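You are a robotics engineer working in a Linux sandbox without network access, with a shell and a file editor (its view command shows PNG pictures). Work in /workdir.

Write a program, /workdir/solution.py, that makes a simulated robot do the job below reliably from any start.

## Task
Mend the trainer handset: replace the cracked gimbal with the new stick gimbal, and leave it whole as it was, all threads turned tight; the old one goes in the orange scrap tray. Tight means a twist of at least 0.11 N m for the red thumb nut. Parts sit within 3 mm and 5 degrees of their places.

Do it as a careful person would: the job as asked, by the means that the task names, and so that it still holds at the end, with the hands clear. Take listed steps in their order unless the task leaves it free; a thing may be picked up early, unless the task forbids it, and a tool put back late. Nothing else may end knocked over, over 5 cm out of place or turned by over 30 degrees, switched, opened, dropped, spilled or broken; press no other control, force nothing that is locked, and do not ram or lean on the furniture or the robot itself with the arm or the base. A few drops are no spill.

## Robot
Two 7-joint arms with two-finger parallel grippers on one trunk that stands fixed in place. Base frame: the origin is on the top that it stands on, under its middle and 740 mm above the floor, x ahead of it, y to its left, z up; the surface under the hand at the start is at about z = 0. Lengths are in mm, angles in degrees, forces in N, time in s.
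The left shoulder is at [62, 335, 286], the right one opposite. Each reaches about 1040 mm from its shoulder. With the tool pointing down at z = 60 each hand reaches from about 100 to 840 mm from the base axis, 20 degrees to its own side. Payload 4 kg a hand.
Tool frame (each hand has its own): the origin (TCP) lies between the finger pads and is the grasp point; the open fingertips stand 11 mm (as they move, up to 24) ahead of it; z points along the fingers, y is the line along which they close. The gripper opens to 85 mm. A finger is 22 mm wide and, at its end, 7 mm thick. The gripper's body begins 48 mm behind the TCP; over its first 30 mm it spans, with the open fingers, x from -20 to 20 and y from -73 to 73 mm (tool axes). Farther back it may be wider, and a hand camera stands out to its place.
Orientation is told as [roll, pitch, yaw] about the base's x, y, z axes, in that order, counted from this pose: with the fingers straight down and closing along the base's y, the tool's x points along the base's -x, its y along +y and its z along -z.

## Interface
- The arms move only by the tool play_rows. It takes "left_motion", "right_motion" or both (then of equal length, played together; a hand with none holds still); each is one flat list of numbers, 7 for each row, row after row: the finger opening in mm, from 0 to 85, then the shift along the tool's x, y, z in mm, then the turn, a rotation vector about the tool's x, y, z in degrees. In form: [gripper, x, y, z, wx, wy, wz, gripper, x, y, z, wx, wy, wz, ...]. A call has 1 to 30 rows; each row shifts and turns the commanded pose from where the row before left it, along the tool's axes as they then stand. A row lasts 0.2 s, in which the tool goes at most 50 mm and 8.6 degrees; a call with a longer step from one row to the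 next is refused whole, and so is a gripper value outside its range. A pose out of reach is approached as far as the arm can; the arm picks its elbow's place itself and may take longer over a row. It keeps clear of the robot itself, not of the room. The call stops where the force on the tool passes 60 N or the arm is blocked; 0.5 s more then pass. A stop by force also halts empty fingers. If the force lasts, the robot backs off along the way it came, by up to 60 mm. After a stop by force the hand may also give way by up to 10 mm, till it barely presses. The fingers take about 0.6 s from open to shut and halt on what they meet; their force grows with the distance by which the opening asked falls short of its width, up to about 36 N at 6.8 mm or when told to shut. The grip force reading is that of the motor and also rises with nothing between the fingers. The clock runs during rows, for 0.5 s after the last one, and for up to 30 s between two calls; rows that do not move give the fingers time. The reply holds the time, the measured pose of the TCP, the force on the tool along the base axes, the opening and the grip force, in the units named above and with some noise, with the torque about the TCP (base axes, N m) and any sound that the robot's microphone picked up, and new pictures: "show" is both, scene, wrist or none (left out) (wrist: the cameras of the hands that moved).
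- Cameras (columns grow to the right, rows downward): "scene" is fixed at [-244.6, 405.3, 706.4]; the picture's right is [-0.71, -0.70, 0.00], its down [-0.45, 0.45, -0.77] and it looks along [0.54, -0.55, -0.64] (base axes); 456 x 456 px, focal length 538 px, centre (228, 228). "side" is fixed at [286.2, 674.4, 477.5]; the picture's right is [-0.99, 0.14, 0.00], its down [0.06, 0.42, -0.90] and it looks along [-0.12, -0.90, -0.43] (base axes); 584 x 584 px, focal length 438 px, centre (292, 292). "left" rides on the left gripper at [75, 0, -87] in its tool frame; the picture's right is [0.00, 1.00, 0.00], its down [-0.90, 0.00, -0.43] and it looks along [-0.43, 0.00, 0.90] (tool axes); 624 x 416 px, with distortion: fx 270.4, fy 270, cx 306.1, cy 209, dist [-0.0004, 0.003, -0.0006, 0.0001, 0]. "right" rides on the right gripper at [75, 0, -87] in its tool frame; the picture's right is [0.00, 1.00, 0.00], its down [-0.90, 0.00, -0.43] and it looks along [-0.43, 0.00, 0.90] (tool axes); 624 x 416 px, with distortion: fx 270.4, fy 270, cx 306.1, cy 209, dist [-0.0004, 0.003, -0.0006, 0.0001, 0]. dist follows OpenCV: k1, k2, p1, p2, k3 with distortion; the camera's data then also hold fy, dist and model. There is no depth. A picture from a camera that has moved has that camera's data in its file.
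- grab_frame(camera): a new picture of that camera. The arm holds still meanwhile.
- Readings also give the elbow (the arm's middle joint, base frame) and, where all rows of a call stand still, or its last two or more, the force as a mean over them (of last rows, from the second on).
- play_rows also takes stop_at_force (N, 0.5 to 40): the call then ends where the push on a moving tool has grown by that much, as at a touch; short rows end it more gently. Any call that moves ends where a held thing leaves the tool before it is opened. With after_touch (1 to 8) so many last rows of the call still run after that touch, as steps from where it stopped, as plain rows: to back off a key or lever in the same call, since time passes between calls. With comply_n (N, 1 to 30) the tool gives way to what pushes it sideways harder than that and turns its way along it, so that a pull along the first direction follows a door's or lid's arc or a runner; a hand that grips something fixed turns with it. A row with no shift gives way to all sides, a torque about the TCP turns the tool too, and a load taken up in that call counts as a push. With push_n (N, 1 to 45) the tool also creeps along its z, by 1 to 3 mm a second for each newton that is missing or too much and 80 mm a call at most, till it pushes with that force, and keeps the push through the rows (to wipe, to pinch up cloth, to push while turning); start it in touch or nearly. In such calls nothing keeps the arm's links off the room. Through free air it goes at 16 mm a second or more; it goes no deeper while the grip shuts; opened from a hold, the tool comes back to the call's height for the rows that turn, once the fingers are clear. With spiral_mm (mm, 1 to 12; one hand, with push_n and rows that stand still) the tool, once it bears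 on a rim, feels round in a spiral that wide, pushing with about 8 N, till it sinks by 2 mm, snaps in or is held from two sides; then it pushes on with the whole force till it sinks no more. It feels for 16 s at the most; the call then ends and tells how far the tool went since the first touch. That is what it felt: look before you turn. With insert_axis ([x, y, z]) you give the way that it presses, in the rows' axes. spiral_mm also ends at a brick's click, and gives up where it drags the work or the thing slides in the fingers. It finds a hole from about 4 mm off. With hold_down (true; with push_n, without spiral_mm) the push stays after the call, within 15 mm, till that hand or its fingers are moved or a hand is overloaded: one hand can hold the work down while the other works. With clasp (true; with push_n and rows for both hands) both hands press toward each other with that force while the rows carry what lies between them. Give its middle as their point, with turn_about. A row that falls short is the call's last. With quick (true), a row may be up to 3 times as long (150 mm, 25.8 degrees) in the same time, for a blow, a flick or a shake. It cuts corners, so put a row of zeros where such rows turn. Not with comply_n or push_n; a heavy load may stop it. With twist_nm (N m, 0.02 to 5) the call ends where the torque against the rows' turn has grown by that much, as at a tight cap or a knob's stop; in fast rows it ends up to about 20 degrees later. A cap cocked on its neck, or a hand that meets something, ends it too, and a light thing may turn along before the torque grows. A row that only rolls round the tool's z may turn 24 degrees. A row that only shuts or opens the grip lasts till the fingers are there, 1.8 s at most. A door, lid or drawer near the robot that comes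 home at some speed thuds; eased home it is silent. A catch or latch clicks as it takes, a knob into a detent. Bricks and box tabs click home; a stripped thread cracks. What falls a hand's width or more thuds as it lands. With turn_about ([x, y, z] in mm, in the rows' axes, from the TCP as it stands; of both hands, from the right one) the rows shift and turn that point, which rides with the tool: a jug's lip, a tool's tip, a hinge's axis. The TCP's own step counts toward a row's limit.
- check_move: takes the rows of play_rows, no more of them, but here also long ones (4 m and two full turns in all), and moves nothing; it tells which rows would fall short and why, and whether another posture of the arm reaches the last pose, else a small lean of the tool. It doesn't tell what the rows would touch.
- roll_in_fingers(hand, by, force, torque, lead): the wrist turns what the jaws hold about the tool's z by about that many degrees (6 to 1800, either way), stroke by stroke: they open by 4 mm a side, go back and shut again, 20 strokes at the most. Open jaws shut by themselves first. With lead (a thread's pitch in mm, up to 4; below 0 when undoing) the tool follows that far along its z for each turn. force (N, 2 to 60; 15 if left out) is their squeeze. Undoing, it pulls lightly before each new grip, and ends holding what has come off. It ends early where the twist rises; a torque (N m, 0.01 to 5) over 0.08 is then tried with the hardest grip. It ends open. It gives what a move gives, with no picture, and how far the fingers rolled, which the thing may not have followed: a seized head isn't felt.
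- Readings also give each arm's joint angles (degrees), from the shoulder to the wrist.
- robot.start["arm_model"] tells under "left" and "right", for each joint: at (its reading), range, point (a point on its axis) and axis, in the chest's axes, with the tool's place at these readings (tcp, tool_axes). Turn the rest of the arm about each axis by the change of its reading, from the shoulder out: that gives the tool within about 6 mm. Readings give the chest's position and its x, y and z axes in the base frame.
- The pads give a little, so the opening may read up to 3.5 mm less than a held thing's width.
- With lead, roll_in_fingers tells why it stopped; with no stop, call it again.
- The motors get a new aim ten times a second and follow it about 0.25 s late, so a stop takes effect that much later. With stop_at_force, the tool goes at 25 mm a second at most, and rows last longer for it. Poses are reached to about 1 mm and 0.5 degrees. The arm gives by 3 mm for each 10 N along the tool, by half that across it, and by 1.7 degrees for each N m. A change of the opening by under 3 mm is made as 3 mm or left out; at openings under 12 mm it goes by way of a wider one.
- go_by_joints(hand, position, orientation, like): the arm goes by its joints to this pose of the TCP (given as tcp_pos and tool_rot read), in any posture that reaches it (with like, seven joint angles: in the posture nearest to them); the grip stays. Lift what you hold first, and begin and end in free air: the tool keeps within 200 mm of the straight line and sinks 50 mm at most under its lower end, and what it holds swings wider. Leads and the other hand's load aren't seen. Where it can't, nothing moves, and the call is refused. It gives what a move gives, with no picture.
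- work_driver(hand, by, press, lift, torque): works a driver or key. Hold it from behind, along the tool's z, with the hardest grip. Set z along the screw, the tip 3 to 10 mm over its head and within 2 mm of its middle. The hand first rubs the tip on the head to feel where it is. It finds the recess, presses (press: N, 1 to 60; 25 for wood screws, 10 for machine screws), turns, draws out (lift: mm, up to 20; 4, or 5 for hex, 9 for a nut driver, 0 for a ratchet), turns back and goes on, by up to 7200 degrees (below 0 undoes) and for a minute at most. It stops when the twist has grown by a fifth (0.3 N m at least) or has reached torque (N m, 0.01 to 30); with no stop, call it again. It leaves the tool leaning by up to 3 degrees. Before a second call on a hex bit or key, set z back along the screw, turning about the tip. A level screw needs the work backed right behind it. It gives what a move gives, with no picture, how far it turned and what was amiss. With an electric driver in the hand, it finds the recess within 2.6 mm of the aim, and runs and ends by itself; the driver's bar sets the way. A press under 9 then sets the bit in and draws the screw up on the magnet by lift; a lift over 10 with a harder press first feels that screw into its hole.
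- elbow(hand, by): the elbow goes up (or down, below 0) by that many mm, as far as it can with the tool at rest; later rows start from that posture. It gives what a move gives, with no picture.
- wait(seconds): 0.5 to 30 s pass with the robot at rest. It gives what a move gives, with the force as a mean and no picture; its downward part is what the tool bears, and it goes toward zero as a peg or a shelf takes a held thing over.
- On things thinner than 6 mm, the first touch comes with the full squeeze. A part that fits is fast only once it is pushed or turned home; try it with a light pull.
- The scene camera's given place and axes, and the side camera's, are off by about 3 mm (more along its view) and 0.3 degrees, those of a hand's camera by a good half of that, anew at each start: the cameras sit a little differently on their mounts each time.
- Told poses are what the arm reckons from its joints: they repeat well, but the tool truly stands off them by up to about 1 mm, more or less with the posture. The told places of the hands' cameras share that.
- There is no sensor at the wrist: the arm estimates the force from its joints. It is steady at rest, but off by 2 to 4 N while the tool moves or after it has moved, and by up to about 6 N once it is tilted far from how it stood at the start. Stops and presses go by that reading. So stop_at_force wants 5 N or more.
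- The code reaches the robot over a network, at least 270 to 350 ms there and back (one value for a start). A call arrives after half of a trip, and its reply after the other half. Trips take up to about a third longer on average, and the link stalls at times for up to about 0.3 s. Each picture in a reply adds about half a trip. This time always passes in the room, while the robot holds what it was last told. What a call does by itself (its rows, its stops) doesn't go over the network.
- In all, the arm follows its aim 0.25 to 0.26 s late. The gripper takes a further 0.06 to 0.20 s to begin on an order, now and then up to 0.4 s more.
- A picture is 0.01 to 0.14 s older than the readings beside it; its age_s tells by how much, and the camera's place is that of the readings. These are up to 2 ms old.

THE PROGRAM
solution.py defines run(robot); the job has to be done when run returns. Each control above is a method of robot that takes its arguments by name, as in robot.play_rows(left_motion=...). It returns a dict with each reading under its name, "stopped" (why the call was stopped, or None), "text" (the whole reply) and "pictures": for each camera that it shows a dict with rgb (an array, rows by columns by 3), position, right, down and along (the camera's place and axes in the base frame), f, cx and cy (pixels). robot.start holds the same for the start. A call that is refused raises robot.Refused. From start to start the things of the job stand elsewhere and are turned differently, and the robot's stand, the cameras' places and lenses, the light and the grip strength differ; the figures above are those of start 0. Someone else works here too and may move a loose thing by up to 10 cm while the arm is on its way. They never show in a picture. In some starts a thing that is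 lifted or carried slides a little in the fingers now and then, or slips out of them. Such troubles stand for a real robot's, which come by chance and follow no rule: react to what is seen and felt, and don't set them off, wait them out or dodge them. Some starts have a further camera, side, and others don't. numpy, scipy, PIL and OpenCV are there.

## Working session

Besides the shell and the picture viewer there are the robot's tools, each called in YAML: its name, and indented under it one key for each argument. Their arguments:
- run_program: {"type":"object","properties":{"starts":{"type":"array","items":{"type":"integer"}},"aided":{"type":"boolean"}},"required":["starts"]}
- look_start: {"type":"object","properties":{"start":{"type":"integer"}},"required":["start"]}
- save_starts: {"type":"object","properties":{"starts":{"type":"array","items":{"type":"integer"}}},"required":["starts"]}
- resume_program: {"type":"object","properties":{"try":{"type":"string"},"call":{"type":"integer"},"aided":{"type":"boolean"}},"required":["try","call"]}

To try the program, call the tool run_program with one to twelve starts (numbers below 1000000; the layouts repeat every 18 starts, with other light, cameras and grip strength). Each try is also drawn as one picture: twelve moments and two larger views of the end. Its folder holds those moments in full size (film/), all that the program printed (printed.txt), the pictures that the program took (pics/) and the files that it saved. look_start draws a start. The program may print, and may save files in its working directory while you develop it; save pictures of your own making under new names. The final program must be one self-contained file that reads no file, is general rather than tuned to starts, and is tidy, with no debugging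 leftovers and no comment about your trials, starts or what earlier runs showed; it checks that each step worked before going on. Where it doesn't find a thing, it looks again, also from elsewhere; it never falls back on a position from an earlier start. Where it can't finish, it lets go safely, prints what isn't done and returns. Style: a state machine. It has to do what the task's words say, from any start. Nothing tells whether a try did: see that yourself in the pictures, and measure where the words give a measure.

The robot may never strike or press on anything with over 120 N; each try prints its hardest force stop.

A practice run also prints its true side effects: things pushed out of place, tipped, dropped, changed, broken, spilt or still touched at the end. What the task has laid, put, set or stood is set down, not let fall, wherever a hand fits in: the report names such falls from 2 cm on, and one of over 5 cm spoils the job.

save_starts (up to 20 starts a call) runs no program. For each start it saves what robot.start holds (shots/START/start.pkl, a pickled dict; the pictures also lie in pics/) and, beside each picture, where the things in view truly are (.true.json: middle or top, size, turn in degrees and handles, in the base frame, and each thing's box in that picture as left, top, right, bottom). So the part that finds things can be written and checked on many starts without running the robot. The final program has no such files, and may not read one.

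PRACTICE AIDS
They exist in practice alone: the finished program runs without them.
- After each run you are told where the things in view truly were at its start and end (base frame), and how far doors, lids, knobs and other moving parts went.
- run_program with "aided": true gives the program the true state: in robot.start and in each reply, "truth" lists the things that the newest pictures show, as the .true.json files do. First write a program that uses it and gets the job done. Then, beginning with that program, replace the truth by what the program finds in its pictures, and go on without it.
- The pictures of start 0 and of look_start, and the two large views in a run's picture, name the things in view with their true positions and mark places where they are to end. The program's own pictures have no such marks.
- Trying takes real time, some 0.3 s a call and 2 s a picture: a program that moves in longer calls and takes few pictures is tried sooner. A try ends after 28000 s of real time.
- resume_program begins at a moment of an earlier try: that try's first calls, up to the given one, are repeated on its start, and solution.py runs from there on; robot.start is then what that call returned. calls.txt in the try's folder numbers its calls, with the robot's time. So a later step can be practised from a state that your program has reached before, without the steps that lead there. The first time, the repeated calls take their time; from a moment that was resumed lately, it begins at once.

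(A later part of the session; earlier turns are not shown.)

```bash
cd /workdir && cat src/60_job*
```

```text
# ---------------------------------------------------------------- the job

class State(enum.Enum):
    SURVEY = "find the handset, the new gimbal and the scrap tray"
    MAKE_ROOM = "bring the handset within easy reach"
    INSPECT = "find the cracked gimbal"
    UNDO_NUTS = "take the thumb nuts off"
    LIFT_PLATE = "take the faceplate off"
    SCRAP_OLD = "put the cracked gimbal in the scrap tray"
    FIT_NEW = "fit the new gimbal"
    FIT_PLATE = "put the faceplate back"
    DO_UP_NUTS = "put the thumb nuts back and tighten them"
    PUT_BACK = "leave the handset where it was"
    CHECK = "check the work"
    DONE = "done"


AT_HANDSET = list(State)[2:9]
TRIES = 12           # for each state
EASY = 70.0          # workload under which the handset stays where it is
STOP_TWIST = 0.14    # N m at which a stroke is broken off for a look
THREAD_ENDS = 150.0  # degrees at either end of a thread, where a nut is turned by small steps
SMALL_STEP = 11.0


class Job(Worker):
    """The state machine: each state does one step, checks it and names the next."""

    def __init__(self, robot):
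        self.old, self.good, self.new = gimbals = [Gimbal(f"{kind} gimbal") for kind in ("cracked", "sound", "new")]
        self.plate, self.tray = Plate("faceplate"), Tray("scrap tray")
        self.handset = Handset("handset", self.plate, gimbals)
        self.nuts, self.studs = [Nut("thumb nut"), Nut("thumb nut")], [stud(-1), stud(1)]
        super().__init__(robot, [self.handset, self.plate, self.tray, *gimbals, *self.nuts])
        for part, place in zip((self.plate, self.old, self.good, *self.nuts), (HERE, pocket(1), pocket(-1), *self.studs)):
            part.put(place, self.handset)
        self.turns = dict.fromkeys(self.nuts, 0.0)    # degrees by which each is undone
        self.tight = set()
        self.main = None            # the arm that works on the handset
        self.cracked_side = None
        self.origin = None          # where the handset was found

    def run(self):
        state, setbacks, shaken = State.SURVEY, collections.Counter(), False
        while state is not State.DONE and setbacks[state] < TRIES:
            try:
                if shaken:
                    self.recover()
                    state = State.MAKE_ROOM if state in AT_HANDSET and self.workload(self.main) == np.inf else state
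                shaken = False
                state = getattr(self, state.name.lower())()
            except Setback as setback:
                print(f"{state.name}: {setback}")
                setbacks[state] += 1
                shaken = True
        if state is State.DONE:
            print("The handset is mended.")
        else:
            self.give_up(state)

    def give_up(self, state):
        try:
            self.let_go()
        except Setback as setback:
            print(f"While letting go: {setback}")
        steps = list(State)
        print("Not done:", "; ".join(step.value for step in steps[steps.index(state):-1]))

    # states

    def survey(self):
        if not self.planner.table:
            self.look_round()
        for part in (self.handset, self.tray, self.new):
            if not part.place and not self.spot(part, self.overviews):
                self.seek(part)
        self.planner.map_table(self.overviews)
        self.origin = self.handset.pose
        return State.MAKE_ROOM

    def make_room(self):
        whole = any(nut.seat and self.turns[nut] < THREAD / 2 for nut in self.nuts)
        if whole and min(map(self.workload, self.arms)) > EASY:
            goal = self.easier_place()
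            if goal:
                self.move_handset(goal)
        views = self.more_overviews(self.handset.pose.p)
        while True:
            costs = {arm: self.workload(arm) + self.errands(arm) for arm in self.arms}
            self.main = min(costs, key=costs.get)
            if costs[self.main] < np.inf:
                return State.INSPECT
            if not next(views, None):
                raise Setback("neither arm has the room to work on the handset")

    def inspect(self):
        views = self.calibrate_camera(self.main)
        if not self.cracked_side:
            marks = {side: np.median([damage(view, self.handset.pose @ pocket(side)) for view in views])
                     for side in (-1, 1)}
            side = max(marks, key=marks.get)
            if marks[side] < 1.5 * marks[-side] + 0.02:
                raise Setback("it is not clear which gimbal is cracked")
            self.cracked_side, self.old.place, self.good.place = side, pocket(side), pocket(-side)
        return State.UNDO_NUTS

    def undo_nuts(self):
        for nut in self.nuts:
            if nut.seat:
                plan = self.plate_plan(self.main)
                self.tight.discard(nut)
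                self.unscrew(nut)
                self.park(nut.pose.p, [(*plan.goal.p[:2], self.plate.radius)] if plan else [])
        return State.LIFT_PLATE

    def lift_plate(self):
        if self.plate.seat:
            plan = self.plate_plan(self.main)
            if not plan:
                raise Setback("there is no room for the faceplate")
            self.pick_up(self.plate, plan)
            self.set_down(plan.goal)
        return State.SCRAP_OLD

    def scrap_old(self):
        old, tray = self.old, self.tray

        def goals(arm, hold):
            return [(0, tray.pose @ Pose.level(0, 0, TRAY_FLOOR, yaw)) for yaw in range(0, 360, 45)]

        if old.seat is not tray:
            for view in itertools.islice(self.look_closely(tray.pose.p, HOVER + 50), 1):
                self.confirm(tray, view)
            plan = self.fetch(old, old.holds(LEANS), goals, self.arms, self.main)
            place = tray.pose.inverse() @ plan.goal
            self.bring_over(tray, place, 32)
            if self.lower(tray.pose @ place) > 10:
                raise Setback("the cracked gimbal does not go down into the tray")
            self.leave(plan.arm, tray, place, 12)
        return State.FIT_NEW

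    def fit_new(self):
        new, handset = self.new, self.handset

        def goals(arm, hold):
            return [(0, handset.pose @ pocket(self.cracked_side, yaw - hold.yaw)) for yaw in (0, 180)]

        if not new.seat:
            plan = self.fetch(new, new.holds(), goals, [self.main], self.main)
            place = handset.pose.inverse() @ plan.goal
            self.insert(handset, place, POCKET_DEPTH)
            self.leave(self.main, handset, place, 2.5)
        return State.FIT_PLATE

    def fit_plate(self):
        plate, handset = self.plate, self.handset
        if not plate.seat:
            self.fetch(plate, plate.holds(), lambda *_: [(0, handset.pose)], [self.main], self.main)
            self.insert(handset, HERE, STUD_TOP - PLATE_UNDERSIDE)
            self.leave(self.main, handset, HERE, 2.5)
        return State.DO_UP_NUTS

    def do_up_nuts(self):
        for nut, place in zip(self.nuts, self.studs):
            if not nut.seat:
                self.start_nut(nut, place)
            if nut not in self.tight:
                self.tighten(nut)
                self.tight.add(nut)
        return State.PUT_BACK

    def put_back(self):
        goal = self.handset.strayed @ self.origin
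        if flat(goal.p - self.handset.pose.p) > 30 or abs(wrap(goal.yaw - self.handset.pose.yaw)) > 20:
            self.move_handset(goal)
        return State.CHECK

    def check(self):
        views = list(self.look_about(self.main, self.handset.pose.p, HOVER + 25))
        for part in (self.plate, *self.nuts):
            if not self.sits(part, views, 2.5):
                raise Setback(f"the {part.name} does not sit in its place")
        for arm in self.arms:
            self.stow(arm)
        return State.DONE

    # where to work

    def workload(self, arm):
        """The strain of doing all the work on the handset, where it is, with one arm."""
        planner, pose = self.planner, self.handset.pose
        lifted = pose.shifted((self.good.pose.p[2] + self.good.top + HEADROOM - PLATE_UNDERSIDE) * UP)
        cost = min(max(planner.visit(arm, pose @ hold), planner.strain(arm, lifted @ hold, load=(self.plate, hold)))
                   for hold in self.plate.holds())
        for side in (-1, 1):
            cost += min(planner.visit(arm, pose @ pocket(side) @ self.old.hold(yaw)) for yaw in (0, 180))
            point = (pose @ stud(side) @ self.nuts[0].hold(0)).p
            stroke = cost < np.inf and planner.stroke(arm, point)
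            if not stroke:
                return np.inf
            cost += planner.visit(arm, arm.facing(point, stroke.middle)) + 35 * (140 / stroke.half - 1)
        return cost

    def errands(self, arm):
        """The strain for an arm of putting the faceplate aside, and of going to the new gimbal and to the tray."""
        plan = self.plate_plan(arm)
        return (0.5 * plan.cost if plan else np.inf) + sum(
            min(25, *(self.planner.visit(arm, part.pose @ hold) for hold in self.new.holds()))
            for part in (self.new, self.tray))

    def easier_place(self):
        """A pose near the handset's own where the work on it is easier."""
        handset, found = self.handset, self.handset.pose
        least, best = min(map(self.workload, self.arms)) - 25, None
        for distance in (20, 40, 60, 85, 110, 140):
            for shift, turn in itertools.product(circle(0, 0, distance, 12)[0], (0, -25, 25)):
                pose = found.shifted([*shift, 0]).turned(turn)
                if self.planner.fits_in(handset, pose):
                    handset.put(pose)
                    cost = min(map(self.workload, self.arms)) + 0.4 * distance + 0.5 * abs(turn)
                    least, best = min((least, best), (cost, pose), key=lambda option: option[0])
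            if least < EASY:
                break
        handset.put(found)
        return best

    def move_handset(self, goal):
        handset = self.handset
        plan = self.planner.plan(handset, handset.pose, handset.holds(LEANS), lambda *_: [(0, goal)], self.arms)
        if not plan:
            raise Setback("no arm can move the handset")
        self.pick_up(handset, plan)
        self.set_down(goal)

    def plate_plan(self, arm):
        planner, plate = self.planner, self.plate
        goals = planner.resting(plate, plate.pose, planner.free_spots(plate, plate.pose.p, arm))
        return planner.plan(plate, plate.pose, plate.holds(), goals, [arm])

    # measuring

    def calibrate_camera(self, arm):
        """Look at the handset from all round, and learn from that how the hand's camera sits."""
        views = list(self.look_about(arm, self.handset.pose.p, HOVER))
        for view in views:
            self.confirm(self.handset, view)
        arm.mount, pose = calibrate(views, self.handset.shape, self.handset.pose)
        self.handset.put(pose)
        return views

    def sits(self, part, views, within):
        """Whether a part is seen in its place on another, with no point of it too high."""
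        self.confirm(part, views[-1])
        shape = DIAL if isinstance(part, Gimbal) else part.shape
        found = fit(views, shape, part.pose, IN_SPACE if part is self.plate else (1, 1, 5, 0, 0, 0))
        return found.score > LIKELY and np.max(found.pose.at(part.hull)[:, 2] - part.pose.at(part.hull)[:, 2]) < within

    def leave(self, arm, seat, place, within):
        """Let go of the load in its place on another part, and see that it sits there."""
        part = self.load.part
        self.release(place, seat)
        if not self.sits(part, [arm.look()], within):
            part.put(part.pose)
            part.fallen = True
            raise Setback(f"the {part.name} does not sit in its place")

    def may_stay(self, part):
        place = self.tray.pose.inverse() @ part.pose
        if part is self.old and np.abs(place.at(part.hull)[:, :2]).max() < 60 and part.height() < TRAY_FLOOR + 5:
            part.put(place, self.tray)
        return bool(part.seat) or super().may_stay(part)

    # the thumb nuts

    def nut_stroke(self, nut, pose):
        stroke = self.planner.stroke(self.main, (pose @ nut.hold(0)).p)
        if not stroke:
            raise Setback("there is no room to turn a thumb nut")
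        return stroke

    def at_nut(self, nut, twist):
        return self.main.facing((nut.pose @ nut.hold(0)).p, twist)

    def regrip(self, nut, twist):
        """Take a new grip, at this twist, on a nut that is on its stud."""
        arm = self.main
        if np.linalg.norm(self.at_nut(nut, 0).p - arm.pose.p) > 8:
            self.approach(arm, nut, nut.pose.inverse() @ self.at_nut(nut, self.nut_stroke(nut, nut.pose).middle))
        else:
            arm.set_grip(nut.grasp.opening)
            self.confirm(nut, arm.look())
        there = self.at_nut(nut, arm.twist(arm.aim))
        if flat(there.p - arm.aim.p) > 2.5 or abs(there.p[2] - arm.aim.p[2]) > 1 or arm.aim.tilt > 0.5:
            arm.creep(there)
        if abs(twist - arm.twist(arm.aim)) > 1:
            arm.roll(twist - arm.twist(arm.aim))
        self.grip(arm, nut)

    def count_turn(self, nut, angle):
        self.turns[nut] += angle
        nut.place = nut.place.at_height(PLATE_TOP + np.clip(self.turns[nut], 0, THREAD) * PITCH / 360)

    def turned_along(self, nut, angle):
        """Look how far the handset went along as a nut was turned by this angle."""
        view, before = self.main.look(), self.handset.pose
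        for turn in np.arange(0, min(abs(angle), 40) + 12, 4) * np.sign(angle):
            found = fit([view], CLOSED_BODY, nut.pose.turned(turn) @ nut.place.inverse())
            if found.score > SURE:
                self.handset.put(found.pose)
                return wrap(found.pose.yaw - before.yaw) * np.sign(angle)
        raise Setback("the handset is not where it was")

    def drive(self, nut, until):
        """Turn a nut, stroke by stroke, until it is undone by so many degrees.

        Ends early, and tells so, where the nut binds: then the whole handset turns along,
        or the nut's corners force the jaws apart.
        """
        arm, way = self.main, np.sign(until - self.turns[nut])
        middle, half = self.nut_stroke(nut, nut.pose)
        room = 0
        while way * (until - self.turns[nut]) > 1:
            if room < SMALL_STEP / 2:
                self.regrip(nut, middle - way * half)
                room, narrowest = 2 * half, arm.opening
            to_end = THREAD - self.turns[nut] if way > 0 else self.turns[nut]
            angle = way * min(room, max(to_end - THREAD_ENDS, SMALL_STEP))
            climb = way * np.clip(to_end, 0, abs(angle)) * PITCH / 360
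            turned, stopped = arm.roll(angle, climb, **({"twist_nm": STOP_TWIST} if abs(angle) > 20 else {}))
            self.count_turn(nut, turned)
            room, narrowest = room - max(abs(turned), 3), min(narrowest, arm.opening)
            if not self.feels(arm, nut):
                room = 0
            elif stopped or to_end < THREAD_ENDS + SMALL_STEP:
                if self.turned_along(nut, angle) > 3 or arm.opening > narrowest + 0.8:
                    return True
        return False

    def unscrew(self, nut):
        """Turn a nut off its thread, and end with it in the fingers."""
        arm = self.main
        for _ in range(6):
            bound = self.drive(nut, max(THREAD + THREAD_ENDS, self.turns[nut]) + 90)
            if bound and self.turns[nut] < THREAD / 2:
                self.count_turn(nut, arm.roll(25, push_n=20)[0])
                continue
            gripped, hold = arm.aim, nut.hold(arm.aim.yaw - nut.pose.yaw)
            arm.glide(gripped.shifted(7 * UP), step=2.0)
            plate = fit([arm.look()], CLOSED_BODY, self.handset.pose, IN_SPACE)
            if self.feels(arm, nut) and plate.score > SURE and plate.pose.at(nut.place.p * [1, 1, 0])[2] < 2.5:
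                self.take(arm, nut, hold)
                return
            arm.set_grip(0 if self.feels(arm, nut) else nut.grasp.opening)
            arm.glide(gripped, step=2.0)
        raise Setback("a thumb nut does not come off")

    def start_nut(self, nut, place):
        """Set a nut on its stud and catch the thread."""
        arm, handset = self.main, self.handset
        place = place.at_height(THREAD_TOP)
        stroke = self.nut_stroke(nut, handset.pose @ place)
        hand = arm.facing((handset.pose @ place @ nut.hold(0)).p, stroke.middle)
        plan = self.fetch(nut, nut.holds(), lambda _, hold: [(0, hand @ hold.inverse())], [arm], arm)
        place = handset.pose.inverse() @ plan.goal
        self.insert(handset, place, STUD_TOP - THREAD_TOP)
        self.load, self.turns[nut] = None, THREAD
        nut.put(place, handset)
        self.count_turn(nut, arm.roll(-min(stroke.half, 40), push_n=4)[0])

    def tighten(self, nut):
        """Run a nut down until it has bound twice; binding takes about twice the twist asked."""
        arm = self.main
        for _ in range(2):
            if not self.drive(nut, min(self.turns[nut], 0) - THREAD / 2) or self.turns[nut] > THREAD / 3:
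                raise Setback("a thumb nut does not come down")
        arm.set_grip(nut.grasp.opening)
        nut.place = nut.place.at_height(PLATE_TOP)
        arm.creep(arm.aim.shifted(STANDOFF * UP))
        if not self.sits(nut, [arm.look()], 2.5):
            raise Setback("a thumb nut does not sit on the faceplate")


def run(robot):
    Job(robot).run()
```

```bash
cd /workdir && cat dev/shim.py dev/chaos.py dev/t_plan.py dev/drops.py dev/ed.py
```

```text
# ======== dev shim
import time as _time, traceback as _tb, pickle as _pk, zlib as _zl
np.set_printoptions(suppress=True, precision=1, linewidth=250)
_L = open('log.txt', 'w'); _S = dict(t=0.0, n=0, depth=0, pic=0, quiet=0, truth=None)
def _fmt(v):
    if isinstance(v, Pose): return '<%.1f %.1f %.1f y%.1f%s>' % (*v.p, v.yaw, ' t%.1f' % v.tilt if v.tilt > .5 else '')
    if isinstance(v, Part): return v.name
    if isinstance(v, Arm): return v.hand
    if isinstance(v, (float, np.floating)): return '%.2f' % v
    if isinstance(v, (tuple, list)): return '(' + ','.join(_fmt(x) for x in v[:6]) + ')'
    if isinstance(v, (View, Shape)) or callable(v): return '.'
    return str(v)[:90]
def _log(*a):
    _L.write('%6.1f c%d %s%s\n' % (_S['t'], _S['n'], ' ' * _S['depth'], ' '.join(x if isinstance(x, str) else _fmt(x) for x in a))); _L.flush()
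def _trace(cls, name, pre=True, quiet=False):
    f = getattr(cls, name)
    def g(self, *a, **k):
        if _S['quiet']: return f(self, *a, **k)
        if pre: _log(name, *a)
        _S['depth'] += 1; _S['quiet'] += quiet
        try: r = f(self, *a, **k)
        except Setback as e: _log('!!', str(e)); raise
        finally: _S['depth'] -= 1; _S['quiet'] -= quiet
        if r is not None and not isinstance(r, (View, State)): _log(name, '->', r)
        return r
    setattr(cls, name, g)
for _n in 'travel spot seek approach pick_up carry lower release set_down park bring_over insert fetch recover let_go look_past_load sits leave retrieve may_stay unscrew start_nut drive regrip tighten turned_along move_handset'.split():
    if hasattr(Job, _n): _trace(Job if _n in Job.__dict__ else Worker, _n, quiet=_n == 'spot')
_search = search
def search(*a, **k):
    _S['quiet'] += 1
    try: r = _search(*a, **k)
    finally: _S['quiet'] -= 1
    if 'count' in k: _log('search', *[x for f in r[:4] for x in (f.pose, f.score)])
    return r
_trace(Worker, 'find_fallen'); _trace(Job, 'easier_place', quiet=True); _trace(Planner, 'plan', pre=False, quiet=True)
def _state(name):
    f = getattr(Job, name)
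    def g(self):
        _log('=====', name.upper(), 'real %.0f' % (_time.time() - _S['t0']))
        keep = self.overviews; self.overviews = []
        for a in self.arms: a.robot = None; a.readings.pop('pictures', None)
        open('state_%04d_%s.pkl' % (_S['n'], name), 'wb').write(_zl.compress(_pk.dumps(_plain(self))))
        for a in self.arms: a.robot = _S['robot']
        self.overviews = keep
        return f(self)
    setattr(Job, name, g)
def _plain(j):
    P = lambda p: None if p is None else (p.p.tolist(), p.R.tolist())
    ps = j.planner.parts; t = j.planner.table
    return dict(parts=[(P(p.place), ps.index(p.seat) if p.seat else None) for p in ps], main=j.arms.index(j.main) if j.main else None,
                arms=[(a.mount if a.mount is None else a.mount.tolist(), a.stowed, P(a.home), a.stow_joints.tolist(), a.grip) for a in j.arms], side=j.cracked_side, origin=P(j.origin),
                tight=[ps.index(n) for n in j.tight], table=t and (np.packbits(t.room > 0).tobytes(), np.packbits(t.indoors > 0).tobytes()))
for _s in list(State)[:-1]: _state(_s.name.lower())
_fit = fit
def fit(views, shape, guess, *a, **k):
    r = _fit(views, shape, guess, *a, **k)
    if not _S['quiet']:
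        d = guess.inverse() @ r.pose
        _log('fit', {id(PLATE): 'PLATE', id(CLOSED_BODY): 'CLOSED', id(NUT): 'NUT', id(GIMBAL): 'GIMBAL', id(TRAY): 'TRAY', id(DIAL): 'DIAL'}.get(id(shape), 'BODY'), r.pose, 'd', str(d.p), str(turn_of(d.R)), 'score %.2f seen %.2f' % (r.score, r.seen))
    return r
_cal = calibrate
def calibrate(*a):
    r = _cal(*a); _log('calibrate', str(np.round(r[0], 2).tolist()), r[1]); return r
_dam = damage
def damage(*a):
    r = _dam(*a); _log('damage %.3f' % r); return r
class _Proxy:
    def __init__(s, r): s._r = r; s.start = r.start; s.Refused = r.Refused; s.last = {}
    def __getattr__(s, name):
        def call(**k):
            r = getattr(s._r, name)(**k); _S['n'] += 1; _S['t'] = r.get('t', _S['t'])
            h = k.get('hand') or k.get('camera') or ('left' if 'left_motion' in k else 'right')
            if name == 'grab_frame':
                _log('look', h)
                for i, t in enumerate(x for x in r.get('truth') or () if 'centre' in x and x['name'] != 'leaflet'):
                    line = '%s %s y%s t%s' % (t['name'], t['centre'], t['yaw'], t['tilt'])
                    if line not in s.last: _log('   TRUE', line)
                    s.last[line] = 1
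            else:
                o = {a: b for a, b in k.items() if a in ('stop_at_force', 'twist_nm', 'push_n', 'spiral_mm')}
                _log('.', name[:4], h[0], str(len(k.get(h + '_motion', ())) // 7), str(list(o.values()) or ''), str(r[h + '_tcp_pos']), str(r[h + '_tool_rot']), 'F', str(r[h + '_force']), 'M', str(r[h + '_torque'][2]),
                     'w', str(r[h + '_grip_width']), 'j3 %.0f j7 %.0f' % (r[h + '_joint angles'][2], r[h + '_joint angles'][6]), 'STOP ' + r['stopped'][:150] if r['stopped'] else '', str(r.get('sound') or r.get('sounds') or ''))
            return r
        return call
def run(robot):
    _S['t0'] = _time.time(); _S['robot'] = _Proxy(robot)
    try: Job(_S['robot']).run()
    except Exception: print(_tb.format_exc()[-900:]); _log(_tb.format_exc())
    print('sim %.0f real %.0f calls %d' % (_S['t'], _time.time() - _S['t0'], _S['n']))
# ======== dev: let parts fall on purpose, to practise the recovery
_rng = np.random.default_rng(); _budget = collections.Counter(); _carry = Worker.carry
def _chaos(self, goal):
    part, arm, hold, _ = self.load
    inbound = flat(goal.p - self.handset.pose.p) < 70
    key = id(part), inbound
    if not part.fallen and part is not self.handset and _budget[key] < (2 if inbound else 1):
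        way = self.planner.route(arm, part, hold, arm.aim @ hold.inverse(), goal)[1]
        lift = arm.line_to(way[0], 6)
        dense = [p for a, b in zip(way, way[1:]) for p in arm.line_to(b, 5, a)]
        path = lift + dense
        risky = [k for k, p in enumerate(path) if any(part.gap(o, p @ hold.inverse()) < 5 for o in self.planner.loose(part)) and (k >= len(lift) or k % 2)]
        if risky:
            _budget[key] += 1; k = int(_rng.choice(risky))
            if k < len(lift): before, after = lift[:k], [path[min(k, len(lift) - 1)], path[min(k + 1, len(lift) - 1)]]
            else:
                k -= len(lift); arm.glide(way[0], step=6.0); k = max(0, k - 2)
                before = dense[k % 4:k + 1:4]; after = [dense[min(k + i, len(dense) - 1)] for i in (4, 8)]
            if len(before) > 20: arm.play(before[:-10]); before = before[-10:]
            motion = []
            for pose, g in [(p, 0.0) for p in before] + [(after[0], part.grasp.width + 18), (after[1], 0.0)]:
                step = arm.aim.inverse() @ pose; shift, turn = np.round([step.p, turn_of(step.R)], 1)
                arm.aim = arm.aim @ Pose(shift, rotation(turn)); motion += [g, *(TOOL_DOWN @ shift).tolist(), *(TOOL_DOWN @ turn).tolist()]
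            _log('DROP', part, 'at', self.handset.pose.inverse() @ after[0] @ hold.inverse())
            arm.note(arm.robot.play_rows(**{arm.hand + '_motion': motion})); arm.aim = arm.pose
            raise Setback('dropped ' + part.name[:7])
    return _carry(self, goal)
Worker.carry = _chaos
exec(open('/workdir/dev/v.py').read())
class Fake:
    def __init__(s,n): s.start=pickle.load(open(f'/workdir/shots/{n}/start.pkl','rb'))
def fp(p): return f'{p.arm.hand[0]} c{p.cost:.0f} lean{p.hold.tilt:.0f} {p.goal.p[:2].round()}' if p else 'NONE'
class Dry(Job):
    def look_round(s):
        s.overviews=[v for v in survey_views(s.n) if 'left' in v.name or 'right' in v.name]; s.planner.map_table(s.overviews)
        for a in s.arms: a.stowed=True
    def more_overviews(s,near): s.out+=f' MORE{len(s.planner.lookouts(near))}'; return iter(())
    def pick_up(s,part,plan):
        s.out+=f' | {part.name[:4]} '+fp(plan); s.held=part; part.put(part.pose)
        for a in s.arms: a.stowed=a is not plan.arm
    def set_down(s,goal): s.held.put(goal)
ims=[]
for n in (list(map(int,sys.argv[1:])) or LAY):
    t0=time.time(); j=Dry(Fake(n)); j.n=n; j.out=str(n); pl=j.planner; H=j.handset
    try:
        j.survey(); j.out+=f' w{np.round([j.workload(a) for a in j.arms])}'
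        j.make_room(); j.out+=f' main {j.main.hand} w{j.workload(j.main):.0f} y{wrap(H.pose.yaw-j.origin.yaw):.0f}'
        for a in j.arms: a.stowed=a is not j.main
        j.out+=' vp'+''.join(str(len(pl.viewpoints(a,q.pose.p,h))) for a,q,h in ((j.main,H,HOVER),(j.main,H,HOVER+25),(j.arms[0],j.tray,200),(j.arms[1],j.tray,200)))
        for nut in j.nuts:
            st=j.nut_stroke(nut,nut.pose); j.out+=f' {st.middle:.0f}/{st.half:.0f}'; hold=nut.pose.inverse()@j.at_nut(nut,st.middle); nut.put(nut.pose)
            res=[(*j.plate_plan(j.main).goal.p[:2],j.plate.radius)]
            p=pl.plan(nut,nut.pose,[hold],pl.resting(nut,nut.pose,pl.free_spots(nut,nut.pose.p,j.main,res)),[j.main]); j.out+=' c%.0f@'%p.cost+str((H.pose.inverse()@p.goal).p[:2].round()); nut.put(p.goal)
        j.lift_plate()
        old,new,tray=j.old,j.new,j.tray
        p=j.fetch(old,old.holds(LEANS),lambda *_:[(0, tray.pose @ Pose.level(0, 0, TRAY_FLOOR, yaw)) for yaw in range(0, 360, 45)],j.arms,j.main); old.put(tray.pose.inverse()@p.goal,tray)
        p=j.fetch(new,new.holds(),lambda arm,hold:[(0, H.pose @ pocket(1, yaw - hold.yaw)) for yaw in (0, 180)],[j.main],j.main)
    except Setback as e: j.out+=' !! '+str(e)
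    print(j.out,'%.0fs'%(time.time()-t0))
    tb=pl.table; im=np.dstack([(tb.room>0)*120+(tb.indoors>0)*50]*3).astype(np.uint8)
    for part,c in zip(pl.parts,((0,0,255),(255,255,255),(255,128,0),(0,0,0),(0,0,0),(0,255,0),(255,0,0),(255,0,0))):
        if part.place: cv2.polylines(im,[cv2.convexHull(np.array([tb.cell(q)[::-1] for q in part.pose.at(part.hull)]))],True,c,1)
    for d in pl.feet: cv2.circle(im,tb.cell(d)[::-1],9,(255,255,0),1)
    im=np.ascontiguousarray(im[::-1,::-1][30:-30,30:-30]); cv2.putText(im,str(n),(3,14),0,.5,(255,255,0)); ims.append(im)
sheet(ims,5)
import re,glob,sys
for f in sorted(glob.glob(f'/workdir/runs/{sys.argv[1]}_*/log.txt')):
    L=[re.sub(r' +',' ',l.strip()) for l in open(f)]; print('==',f.split('/')[-2])
    for i,l in enumerate(L):
        m=re.match(r'[\d.]+ c(\d+) DROP (\w+).* at <(.*)>',l)
        if m:
            tr=se=ms=''; 
            for k in L[i+1:i+70]:
                key={'thumb':'nut','faceplate':'plate','cracked':'cracked|old','new':'spare|new|gimbal'}[m[2]]
                t=re.search(r'TRUE (%s)\w* (.*)'%key,k)
                if t and not tr: tr=t[2].replace(',','').replace('.0','')
                s=re.search(r'search <(.*?)> ([\d.]+)',k)
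                if s and not se: se=re.sub(r'\.\d','',s[1])+' s'+s[2]
                if 'may_stay ->' in k and not ms: ms=k.split()[-1][0]
                if se and ms: break
            print(' c'+m[1],m[2][:5],'@',' '.join(re.sub(r'\.\d','',m[3]).split()[:3]),'| true',tr,'| est',se,ms)
def sub(f,a,b):
    import glob
    f=glob.glob('/workdir/src/'+f+'*')[0] if '/' not in f else f
    s=open(f).read(); assert s.count(a)==1,(f,a[:60],s.count(a)); open(f,'w').write(s.replace(a,b))
def cut(f,a,b,new):
    import glob
    f=glob.glob('/workdir/src/'+f+'*')[0] if '/' not in f else f
    s=open(f).read(); i=s.index(a); j=s.index(b,i+1) if b else len(s); open(f,'w').write(s[:i]+new+s[j:])
```

```bash
cd /workdir && cat dev/v.py | head -80; cat dev/build.py; (time python dev/t_plan.py) 2>&1 | cut -c1-330
```

```text
import glob, pickle, sys, json, time, os
exec(''.join(open(f).read() for f in sorted(glob.glob('/workdir/src/*.py'))))
np.set_printoptions(suppress=True,precision=2,linewidth=200)
def load(run,i):
    f=glob.glob(f'/workdir/runs/{run}{"" if "start" in run else "*"}/snap_{i:03d}_*')[0]; return pickle.load(open(f,'rb'))
def view_of(s,mount=np.zeros(6),h='left'): return View(s['pic'],s['state'][h+'_grip_width'],mount)
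def pic_of(png):
    p=json.load(open(png[:-4]+'.json')); p['rgb']=cv2.imread(png)[...,::-1]; return p
def draw(view,items,scale=2,crop=None,gamma=0.75,text=None):
    im=(255*(view.image/255)**gamma); im[view.clear==0]=im[view.clear==0]*0.7+np.array([60,0,60])
    im=cv2.resize(im.clip(0,255).astype(np.uint8),None,fx=scale,fy=scale,interpolation=cv2.INTER_CUBIC)
    for shape,pose in items:
        m=match_edges(view,shape,pose,2)
        if not len(m.points): continue
        px=view.project(pose.at(m.points)); e=np.abs(np.sum((px-m.pixels)*m.normals,1))
        for p,f,d in zip(px,m.found,e):
            cv2.circle(im,tuple(np.round(((p+.5)*scale-.5)*16).astype(int)),20,(0,255,0) if f and d<1 else (255,255,0) if f else (255,0,255),-1,cv2.LINE_AA,4)
    if crop is not None:
        l,t,r,b=[int(c*scale) for c in crop]; im=np.ascontiguousarray(im[max(t,0):b,max(l,0):r])
    if text: cv2.putText(im,text,(3,14),0,.5,(255,255,0),1,cv2.LINE_AA)
    return im
def sheet(ims,cols,out='/workdir/dev/a.png'):
    h=max(i.shape[0] for i in ims); w=max(i.shape[1] for i in ims); M=np.zeros((h*((len(ims)+cols-1)//cols),w*cols,3),np.uint8)
    for k,i in enumerate(ims): M[k//cols*h:k//cols*h+i.shape[0],k%cols*w:k%cols*w+i.shape[1]]=i
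    cv2.imwrite(out,M[...,::-1])
TRUE={0:[(257,-80,-40),(85,73,155),(335,-306,-79),(543,10,-91)],1:[(193,-27,-91),(342,103,-85),(221,-295,-128),(594,-93,-97)],2:[(275,296,136),(25,217,-86),(43,521,-73),None],
3:[(191,167,-110),(148,345,12),(187,-194,-69),(531,208,-97)],4:[(186,36,-106),(262,230,-16),(190,-170,-60),(497,-7,-94)],5:[(276,11,-68),(120,96,-51),(317,-227,-93),(551,115,-86)],
6:[(228,-463,14),(235,-71,-62),(481,-368,-73),(479,-73,-50)],7:[(200,-5,-38),(258,288,158),(295,-251,-52),(553,75,-96)],8:[(278,87,-120),(247,243,105),(250,-173,-62),(578,70,-91)],
9:[(315,127,-97),(135,-22,-58),(220,-147,-94),(543,191,-91)],10:[(272,-52,-129),(177,120,65),(252,-329,-81),(548,-85,-86)],11:[(213,-148,-82),(236,53,85),(342,-347,-113),(549,60,-107)],
12:[(276,148,-102),(166,389,142),(151,-130,-83),(549,-20,-103)],13:[(302,56,-73),(382,284,-69),(186,-176,-72),(606,62,-94)],14:[(191,-34,-112),(129,195,-117),(374,-312,-96),(480,11,-86)],
15:[(198,-33,-68),(439,9,-71),(409,-120,-74),(594,58,-90)],16:[(237,4,23),(85,154,54),(255,336,39),None],17:[(192,-67,-35),(253,187,141),(297,-273,-127),(498,121,-93)]}
def survey_views(n):
    d=glob.glob(f'/workdir/runs/01[23]_start{n}')[0]; out=[]
    for f in sorted(glob.glob(d+'/pics/*.png')):
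        if '000_' in f and ('left' in f or 'right' in f) or ('scene' in f and '000_' not in f): continue
        v=View(pic_of(f),85); v.name=f.split('/')[-1][:-4]; out.append(v)
    return out
LAY=[0,1,2,3,22,5,6,7,8,9,10,11,12,13,14,15,16,17]
def logged(run,call):
    """(View without mask opening, hand pose, opening) of the look that was call number `call` in a logged try."""
    import re
    d=glob.glob(f'/workdir/runs/{run}')[0]; looks=[]; last={}; mount={}
    for line in open(d+'/log.txt'):
        m=re.match(r'\s*[\d.]+ c(\d+) +\. \w+ (\w) \d+ .*?(\[[^\]]*,[^\]]*\]) (\[[^\]]*,[^\]]*\]) F .* w ([\d.-]+)',line)
        if m: last[m[2]]=(Pose(eval(m[3]),Rotation.from_euler('xyz',eval(m[4]),degrees=True).as_matrix()),float(m[5]))
        m=re.search(r'calibrate (\[.*?\])',line)
        if m: mount[looks[-1][1]]=np.array(eval(m[1]))
        m=re.match(r'\s*[\d.]+ c(\d+) +look (\w+)\s*$',line)
        if m: looks.append((int(m[1]),m[2],*last.get(m[2][0],(None,85))))
    files=[f for f in sorted(glob.glob(d+'/pics/*.png'),key=lambda f:int(f.split('/')[-1].split('_')[0])) if '/000_' not in f]
    k=[l[0] for l in looks].index(call); _,h,pose,w=looks[k]
    return View(pic_of(files[k]),w,mount.get(h)),pose,w
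def fits_in_log(run,kind,minscore=0.3):
    import re
    out=[]; seen=set()
    for line in open(glob.glob(f'/workdir/runs/{run}')[0]+'/log.txt'):
        m=re.match(r'\s*[\d.]+ c(\d+) +fit (\w+) <([\d.-]+) ([\d.-]+) ([\d.-]+) y([\d.-]+).*score ([\d.]+)',line)
        if m and m[2]==kind and float(m[7])>minscore and m[1] not in seen: seen.add(m[1]); out.append((int(m[1]),Pose.level(*map(float,m.groups()[2:6]))))
    return out
def fit_dims(items,build,x0,spread=ON_TABLE,reaches=(4,3,2,2)):
    """items: (view, pose). Alternates pose fits and shape parameter fits."""
    x=np.array(x0,float); poses=[p for _,p in items]
    for reach in reaches:
        sh=build(x); poses=[fit([v],sh,p,spread,(reach,2)).pose for (v,_),p in zip(items,poses)]
        ms=[match_edges(v,sh,p,reach) for (v,_),p in zip(items,poses)]
        idx=[[int(np.argmin(np.abs(sh.points-q).sum(1))) for q in m.points] for m in ms]
        free=np.flatnonzero(spread); n=len(x)
        def err(y):
            s=build(y[:n]); out=[]
            for k,(m,i,p) in enumerate(zip(ms,idx,poses)):
                c=np.zeros(6); c[free]=y[n+k*len(free):n+(k+1)*len(free)]
                out.append(edge_errors(m._replace(points=s.points[i]),p.nudged(c)))
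            return np.concatenate(out+[0.05*y[n:],0.05*(y[:n]-x0)])
        r=least_squares(err,np.r_[x,np.zeros(len(items)*len(free))],loss='soft_l1',f_scale=0.5,max_nfev=8); x=r.x[:n]
    sh=build(x); fs=[fit([v],sh,p,spread) for (v,_),p in zip(items,poses)]
    print('dims',x,'rms',np.sqrt(np.mean(np.minimum(r.fun**2,4))).round(2),'scores',np.round([f.score for f in fs],2))
    return x,fs
def looks_after(run,call,n=4):
    import re
    cs=[int(m[1]) for l in open(f'/workdir/runs/{run}/log.txt') for m in [re.match(r'\s*[\d.]+ c(\d+) +look \w+\s*$',l)] if m and int(m[1])>call]
import sys,glob
src=''.join(open(f).read() for f in sorted(glob.glob('/workdir/src/*.py')))
for f in sys.argv[1:]: src+='\n'+open(f).read()
open('/workdir/solution.py','w').write(src); compile(src,'solution.py','exec'); print(len(src.splitlines()),'lines')
0 w[6. 9.] MORE6 main right w9 y0 vp4424 0/140 c69@[324. -20.] 0/140 c85@[-294.  104.] | face r c72 lean0 [295. 175.] | crac r c31 lean0 [ 334. -306.] | new  r c84 lean10 [145.  70.] | new  r c46 lean0 [ 292. -110.] 25s
1 w[96. 98.] | hand r c35 lean0 [213. -29.] MORE8 main left w27 y0 vp4444 0/110 c66@[ 144. -201.] 0/140 c51@[155. 114.] | face l c126 lean0 [355. 280.] | crac l c21 lean0 [ 221. -293.] | new  l c31 lean0 [212. -76.] 20s
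2 w[inf inf] | hand r c48 lean0 [257. 285.] MORE5 main right w15 y0 vp4440 0/140 c96@[-355.  248.] 0/140 c75@[  5. 221.] | face r c78 lean0 [250.  25.] | crac r c183 lean0 [355. 145.] | crac l c99 lean10 [ 45. 528.] | new  r c250 lean20 [355. 145.] | new  r c35 lean0 [223. 318.] 24s
3 w[inf 14.] MORE8 main right w14 y0 vp4444 0/110 c60@[169.  91.] 0/140 c71@[105. 180.] | face r c150 lean0 [ 535. -215.] | crac r c99 lean0 [310. -95.] | crac l c40 lean0 [ 186. -193.] | new  l c235 lean30 [220. 340.] | new  r c56 lean0 [176. 125.] 20s
22 w[117. 104.] | hand l c35 lean0 [205.  43.] MORE8 main left w24 y0 vp4444 0/140 c95@[113. 158.] 0/140 c78@[ 268. -156.] | face l c124 lean0 [415. 355.] | crac l c21 lean0 [ 190. -168.] | new  r c64 lean0 [325. 190.] | new  l c59 lean0 [192.  -2.] 17s
5 w[5. 7.] MORE8 main right w7 y0 vp4444 0/140 c76@[311.  88.] 0/140 c83@[402.  34.] | face r c77 lean0 [250. 265.] | crac r c26 lean0 [ 321. -225.] | new  r c59 lean0 [295. -34.] 10s
6 w[inf inf] | hand r c63 lean10 [ 313. -485.] MORE5 main right w29 y0 vp4404 0/100 c47@[ 208. -146.] 0/130 c71@[115. 218.] | face r c68 lean0 [ 415. -695.] | crac r c23 lean0 [ 482. -369.] | new  r c28 lean0 [ 358. -473.] 8s
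7 w[inf inf] | hand r c34 lean0 [223.  -9.] MORE8 main right w19 y0 vp4444 0/130 c58@[-192.   44.] 0/140 c56@[-138.  145.] | face r c136 lean0 [ 535. -350.] | crac r c41 lean0 [ 297. -249.] | new  r c31 lean0 [260. -38.] 11s
8 w[8. 5.] MORE7 main right w5 y0 vp4444 0/140 c39@[   9. -166.] 0/140 c60@[-177.   39.] | face r c128 lean0 [ 520. -350.] | crac r c29 lean0 [ 251. -174.] | new  r c27 lean0 [255.  45.] 10s
9 w[7. 6.] MORE8 main left w7 y0 vp4444 0/140 c59@[184.  76.] 0/140 c61@[285. 119.] | face l c85 lean0 [325. 475.] | crac l c26 lean0 [ 222. -147.] | new  l c118 lean10 [205. -20.] | new  l c27 lean0 [312.  81.] 14s
10 w[8. 5.] MORE7 main left w8 y0 vp4424 0/140 c58@[179. -59.] 0/140 c67@[167.  28.] | face l c75 lean0 [340. 205.] | crac l c35 lean0 [ 252. -330.] | new  l c44 lean0 [244. -89.] 9s
11 w[15. inf] MORE6 main left w15 y0 vp4404 0/110 c51@[  -2. -175.] 0/140 c73@[-137.  148.] | face l c148 lean0 [340. 205.] | crac l c92 lean0 [ 400. -200.] | crac r c38 lean0 [ 341. -345.] | new  l c52 lean0 [ 220. -194.] 14s
12 w[19.  5.] MORE5 main left w19 y0 vp4444 0/140 c67@[190.  59.] 0/140 c62@[-319.  208.] | face l c73 lean0 [355. 385.] | crac l c25 lean0 [ 151. -131.] | new  l c153 lean30 [205. 595.] | new  l c40 lean0 [268. 102.] 16s
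13 w[6. 7.] MORE9 main left w6 y0 vp4444 0/140 c65@[  31. -158.] 0/140 c82@[-346.  146.] | face l c102 lean0 [ 385. -185.] | crac l c25 lean0 [ 186. -175.] | new  l c33 lean0 [316.  12.] 11s
14 w[97. 96.] | hand l c32 lean0 [212. -36.] MORE8 main right w27 y0 vp4404 0/130 c79@[-114. -280.] 0/140 c61@[-162.   40.] | face r c141 lean0 [265. 295.] | crac r c24 lean0 [ 376. -309.] | new  r c39 lean0 [195. -79.] 19s
15 w[41. 58.] MORE8 main left w41 y0 vp4444 0/100 c52@[189.   8.] 0/140 c59@[ 177. -101.] | face l c93 lean0 [340. 190.] | crac l c22 lean0 [ 411. -117.] | new  l c63 lean0 [219. -72.] 19s
16 w[ 9. 83.] MORE6 main left w9 y0 vp4442 0/140 c31@[ -59. -165.] 0/140 c68@[-185.  -78.] | face l c69 lean0 [445. 145.] | crac r c62 lean0 [256. 337.] | new  r c115 lean0 [295. 190.] | new  l c54 lean0 [281.  24.] 21s
17 w[16. 24.] MORE6 main right w24 y0 vp4444 0/120 c75@[185.  41.] 0/140 c44@[-178.  118.] | face r c134 lean0 [ 535. -245.] | crac r c44 lean0 [ 299. -270.] | new  r c34 lean0 [233. -95.] 16s

real	4m45.508s
user	4m26.853s
sys	0m8.742s
```

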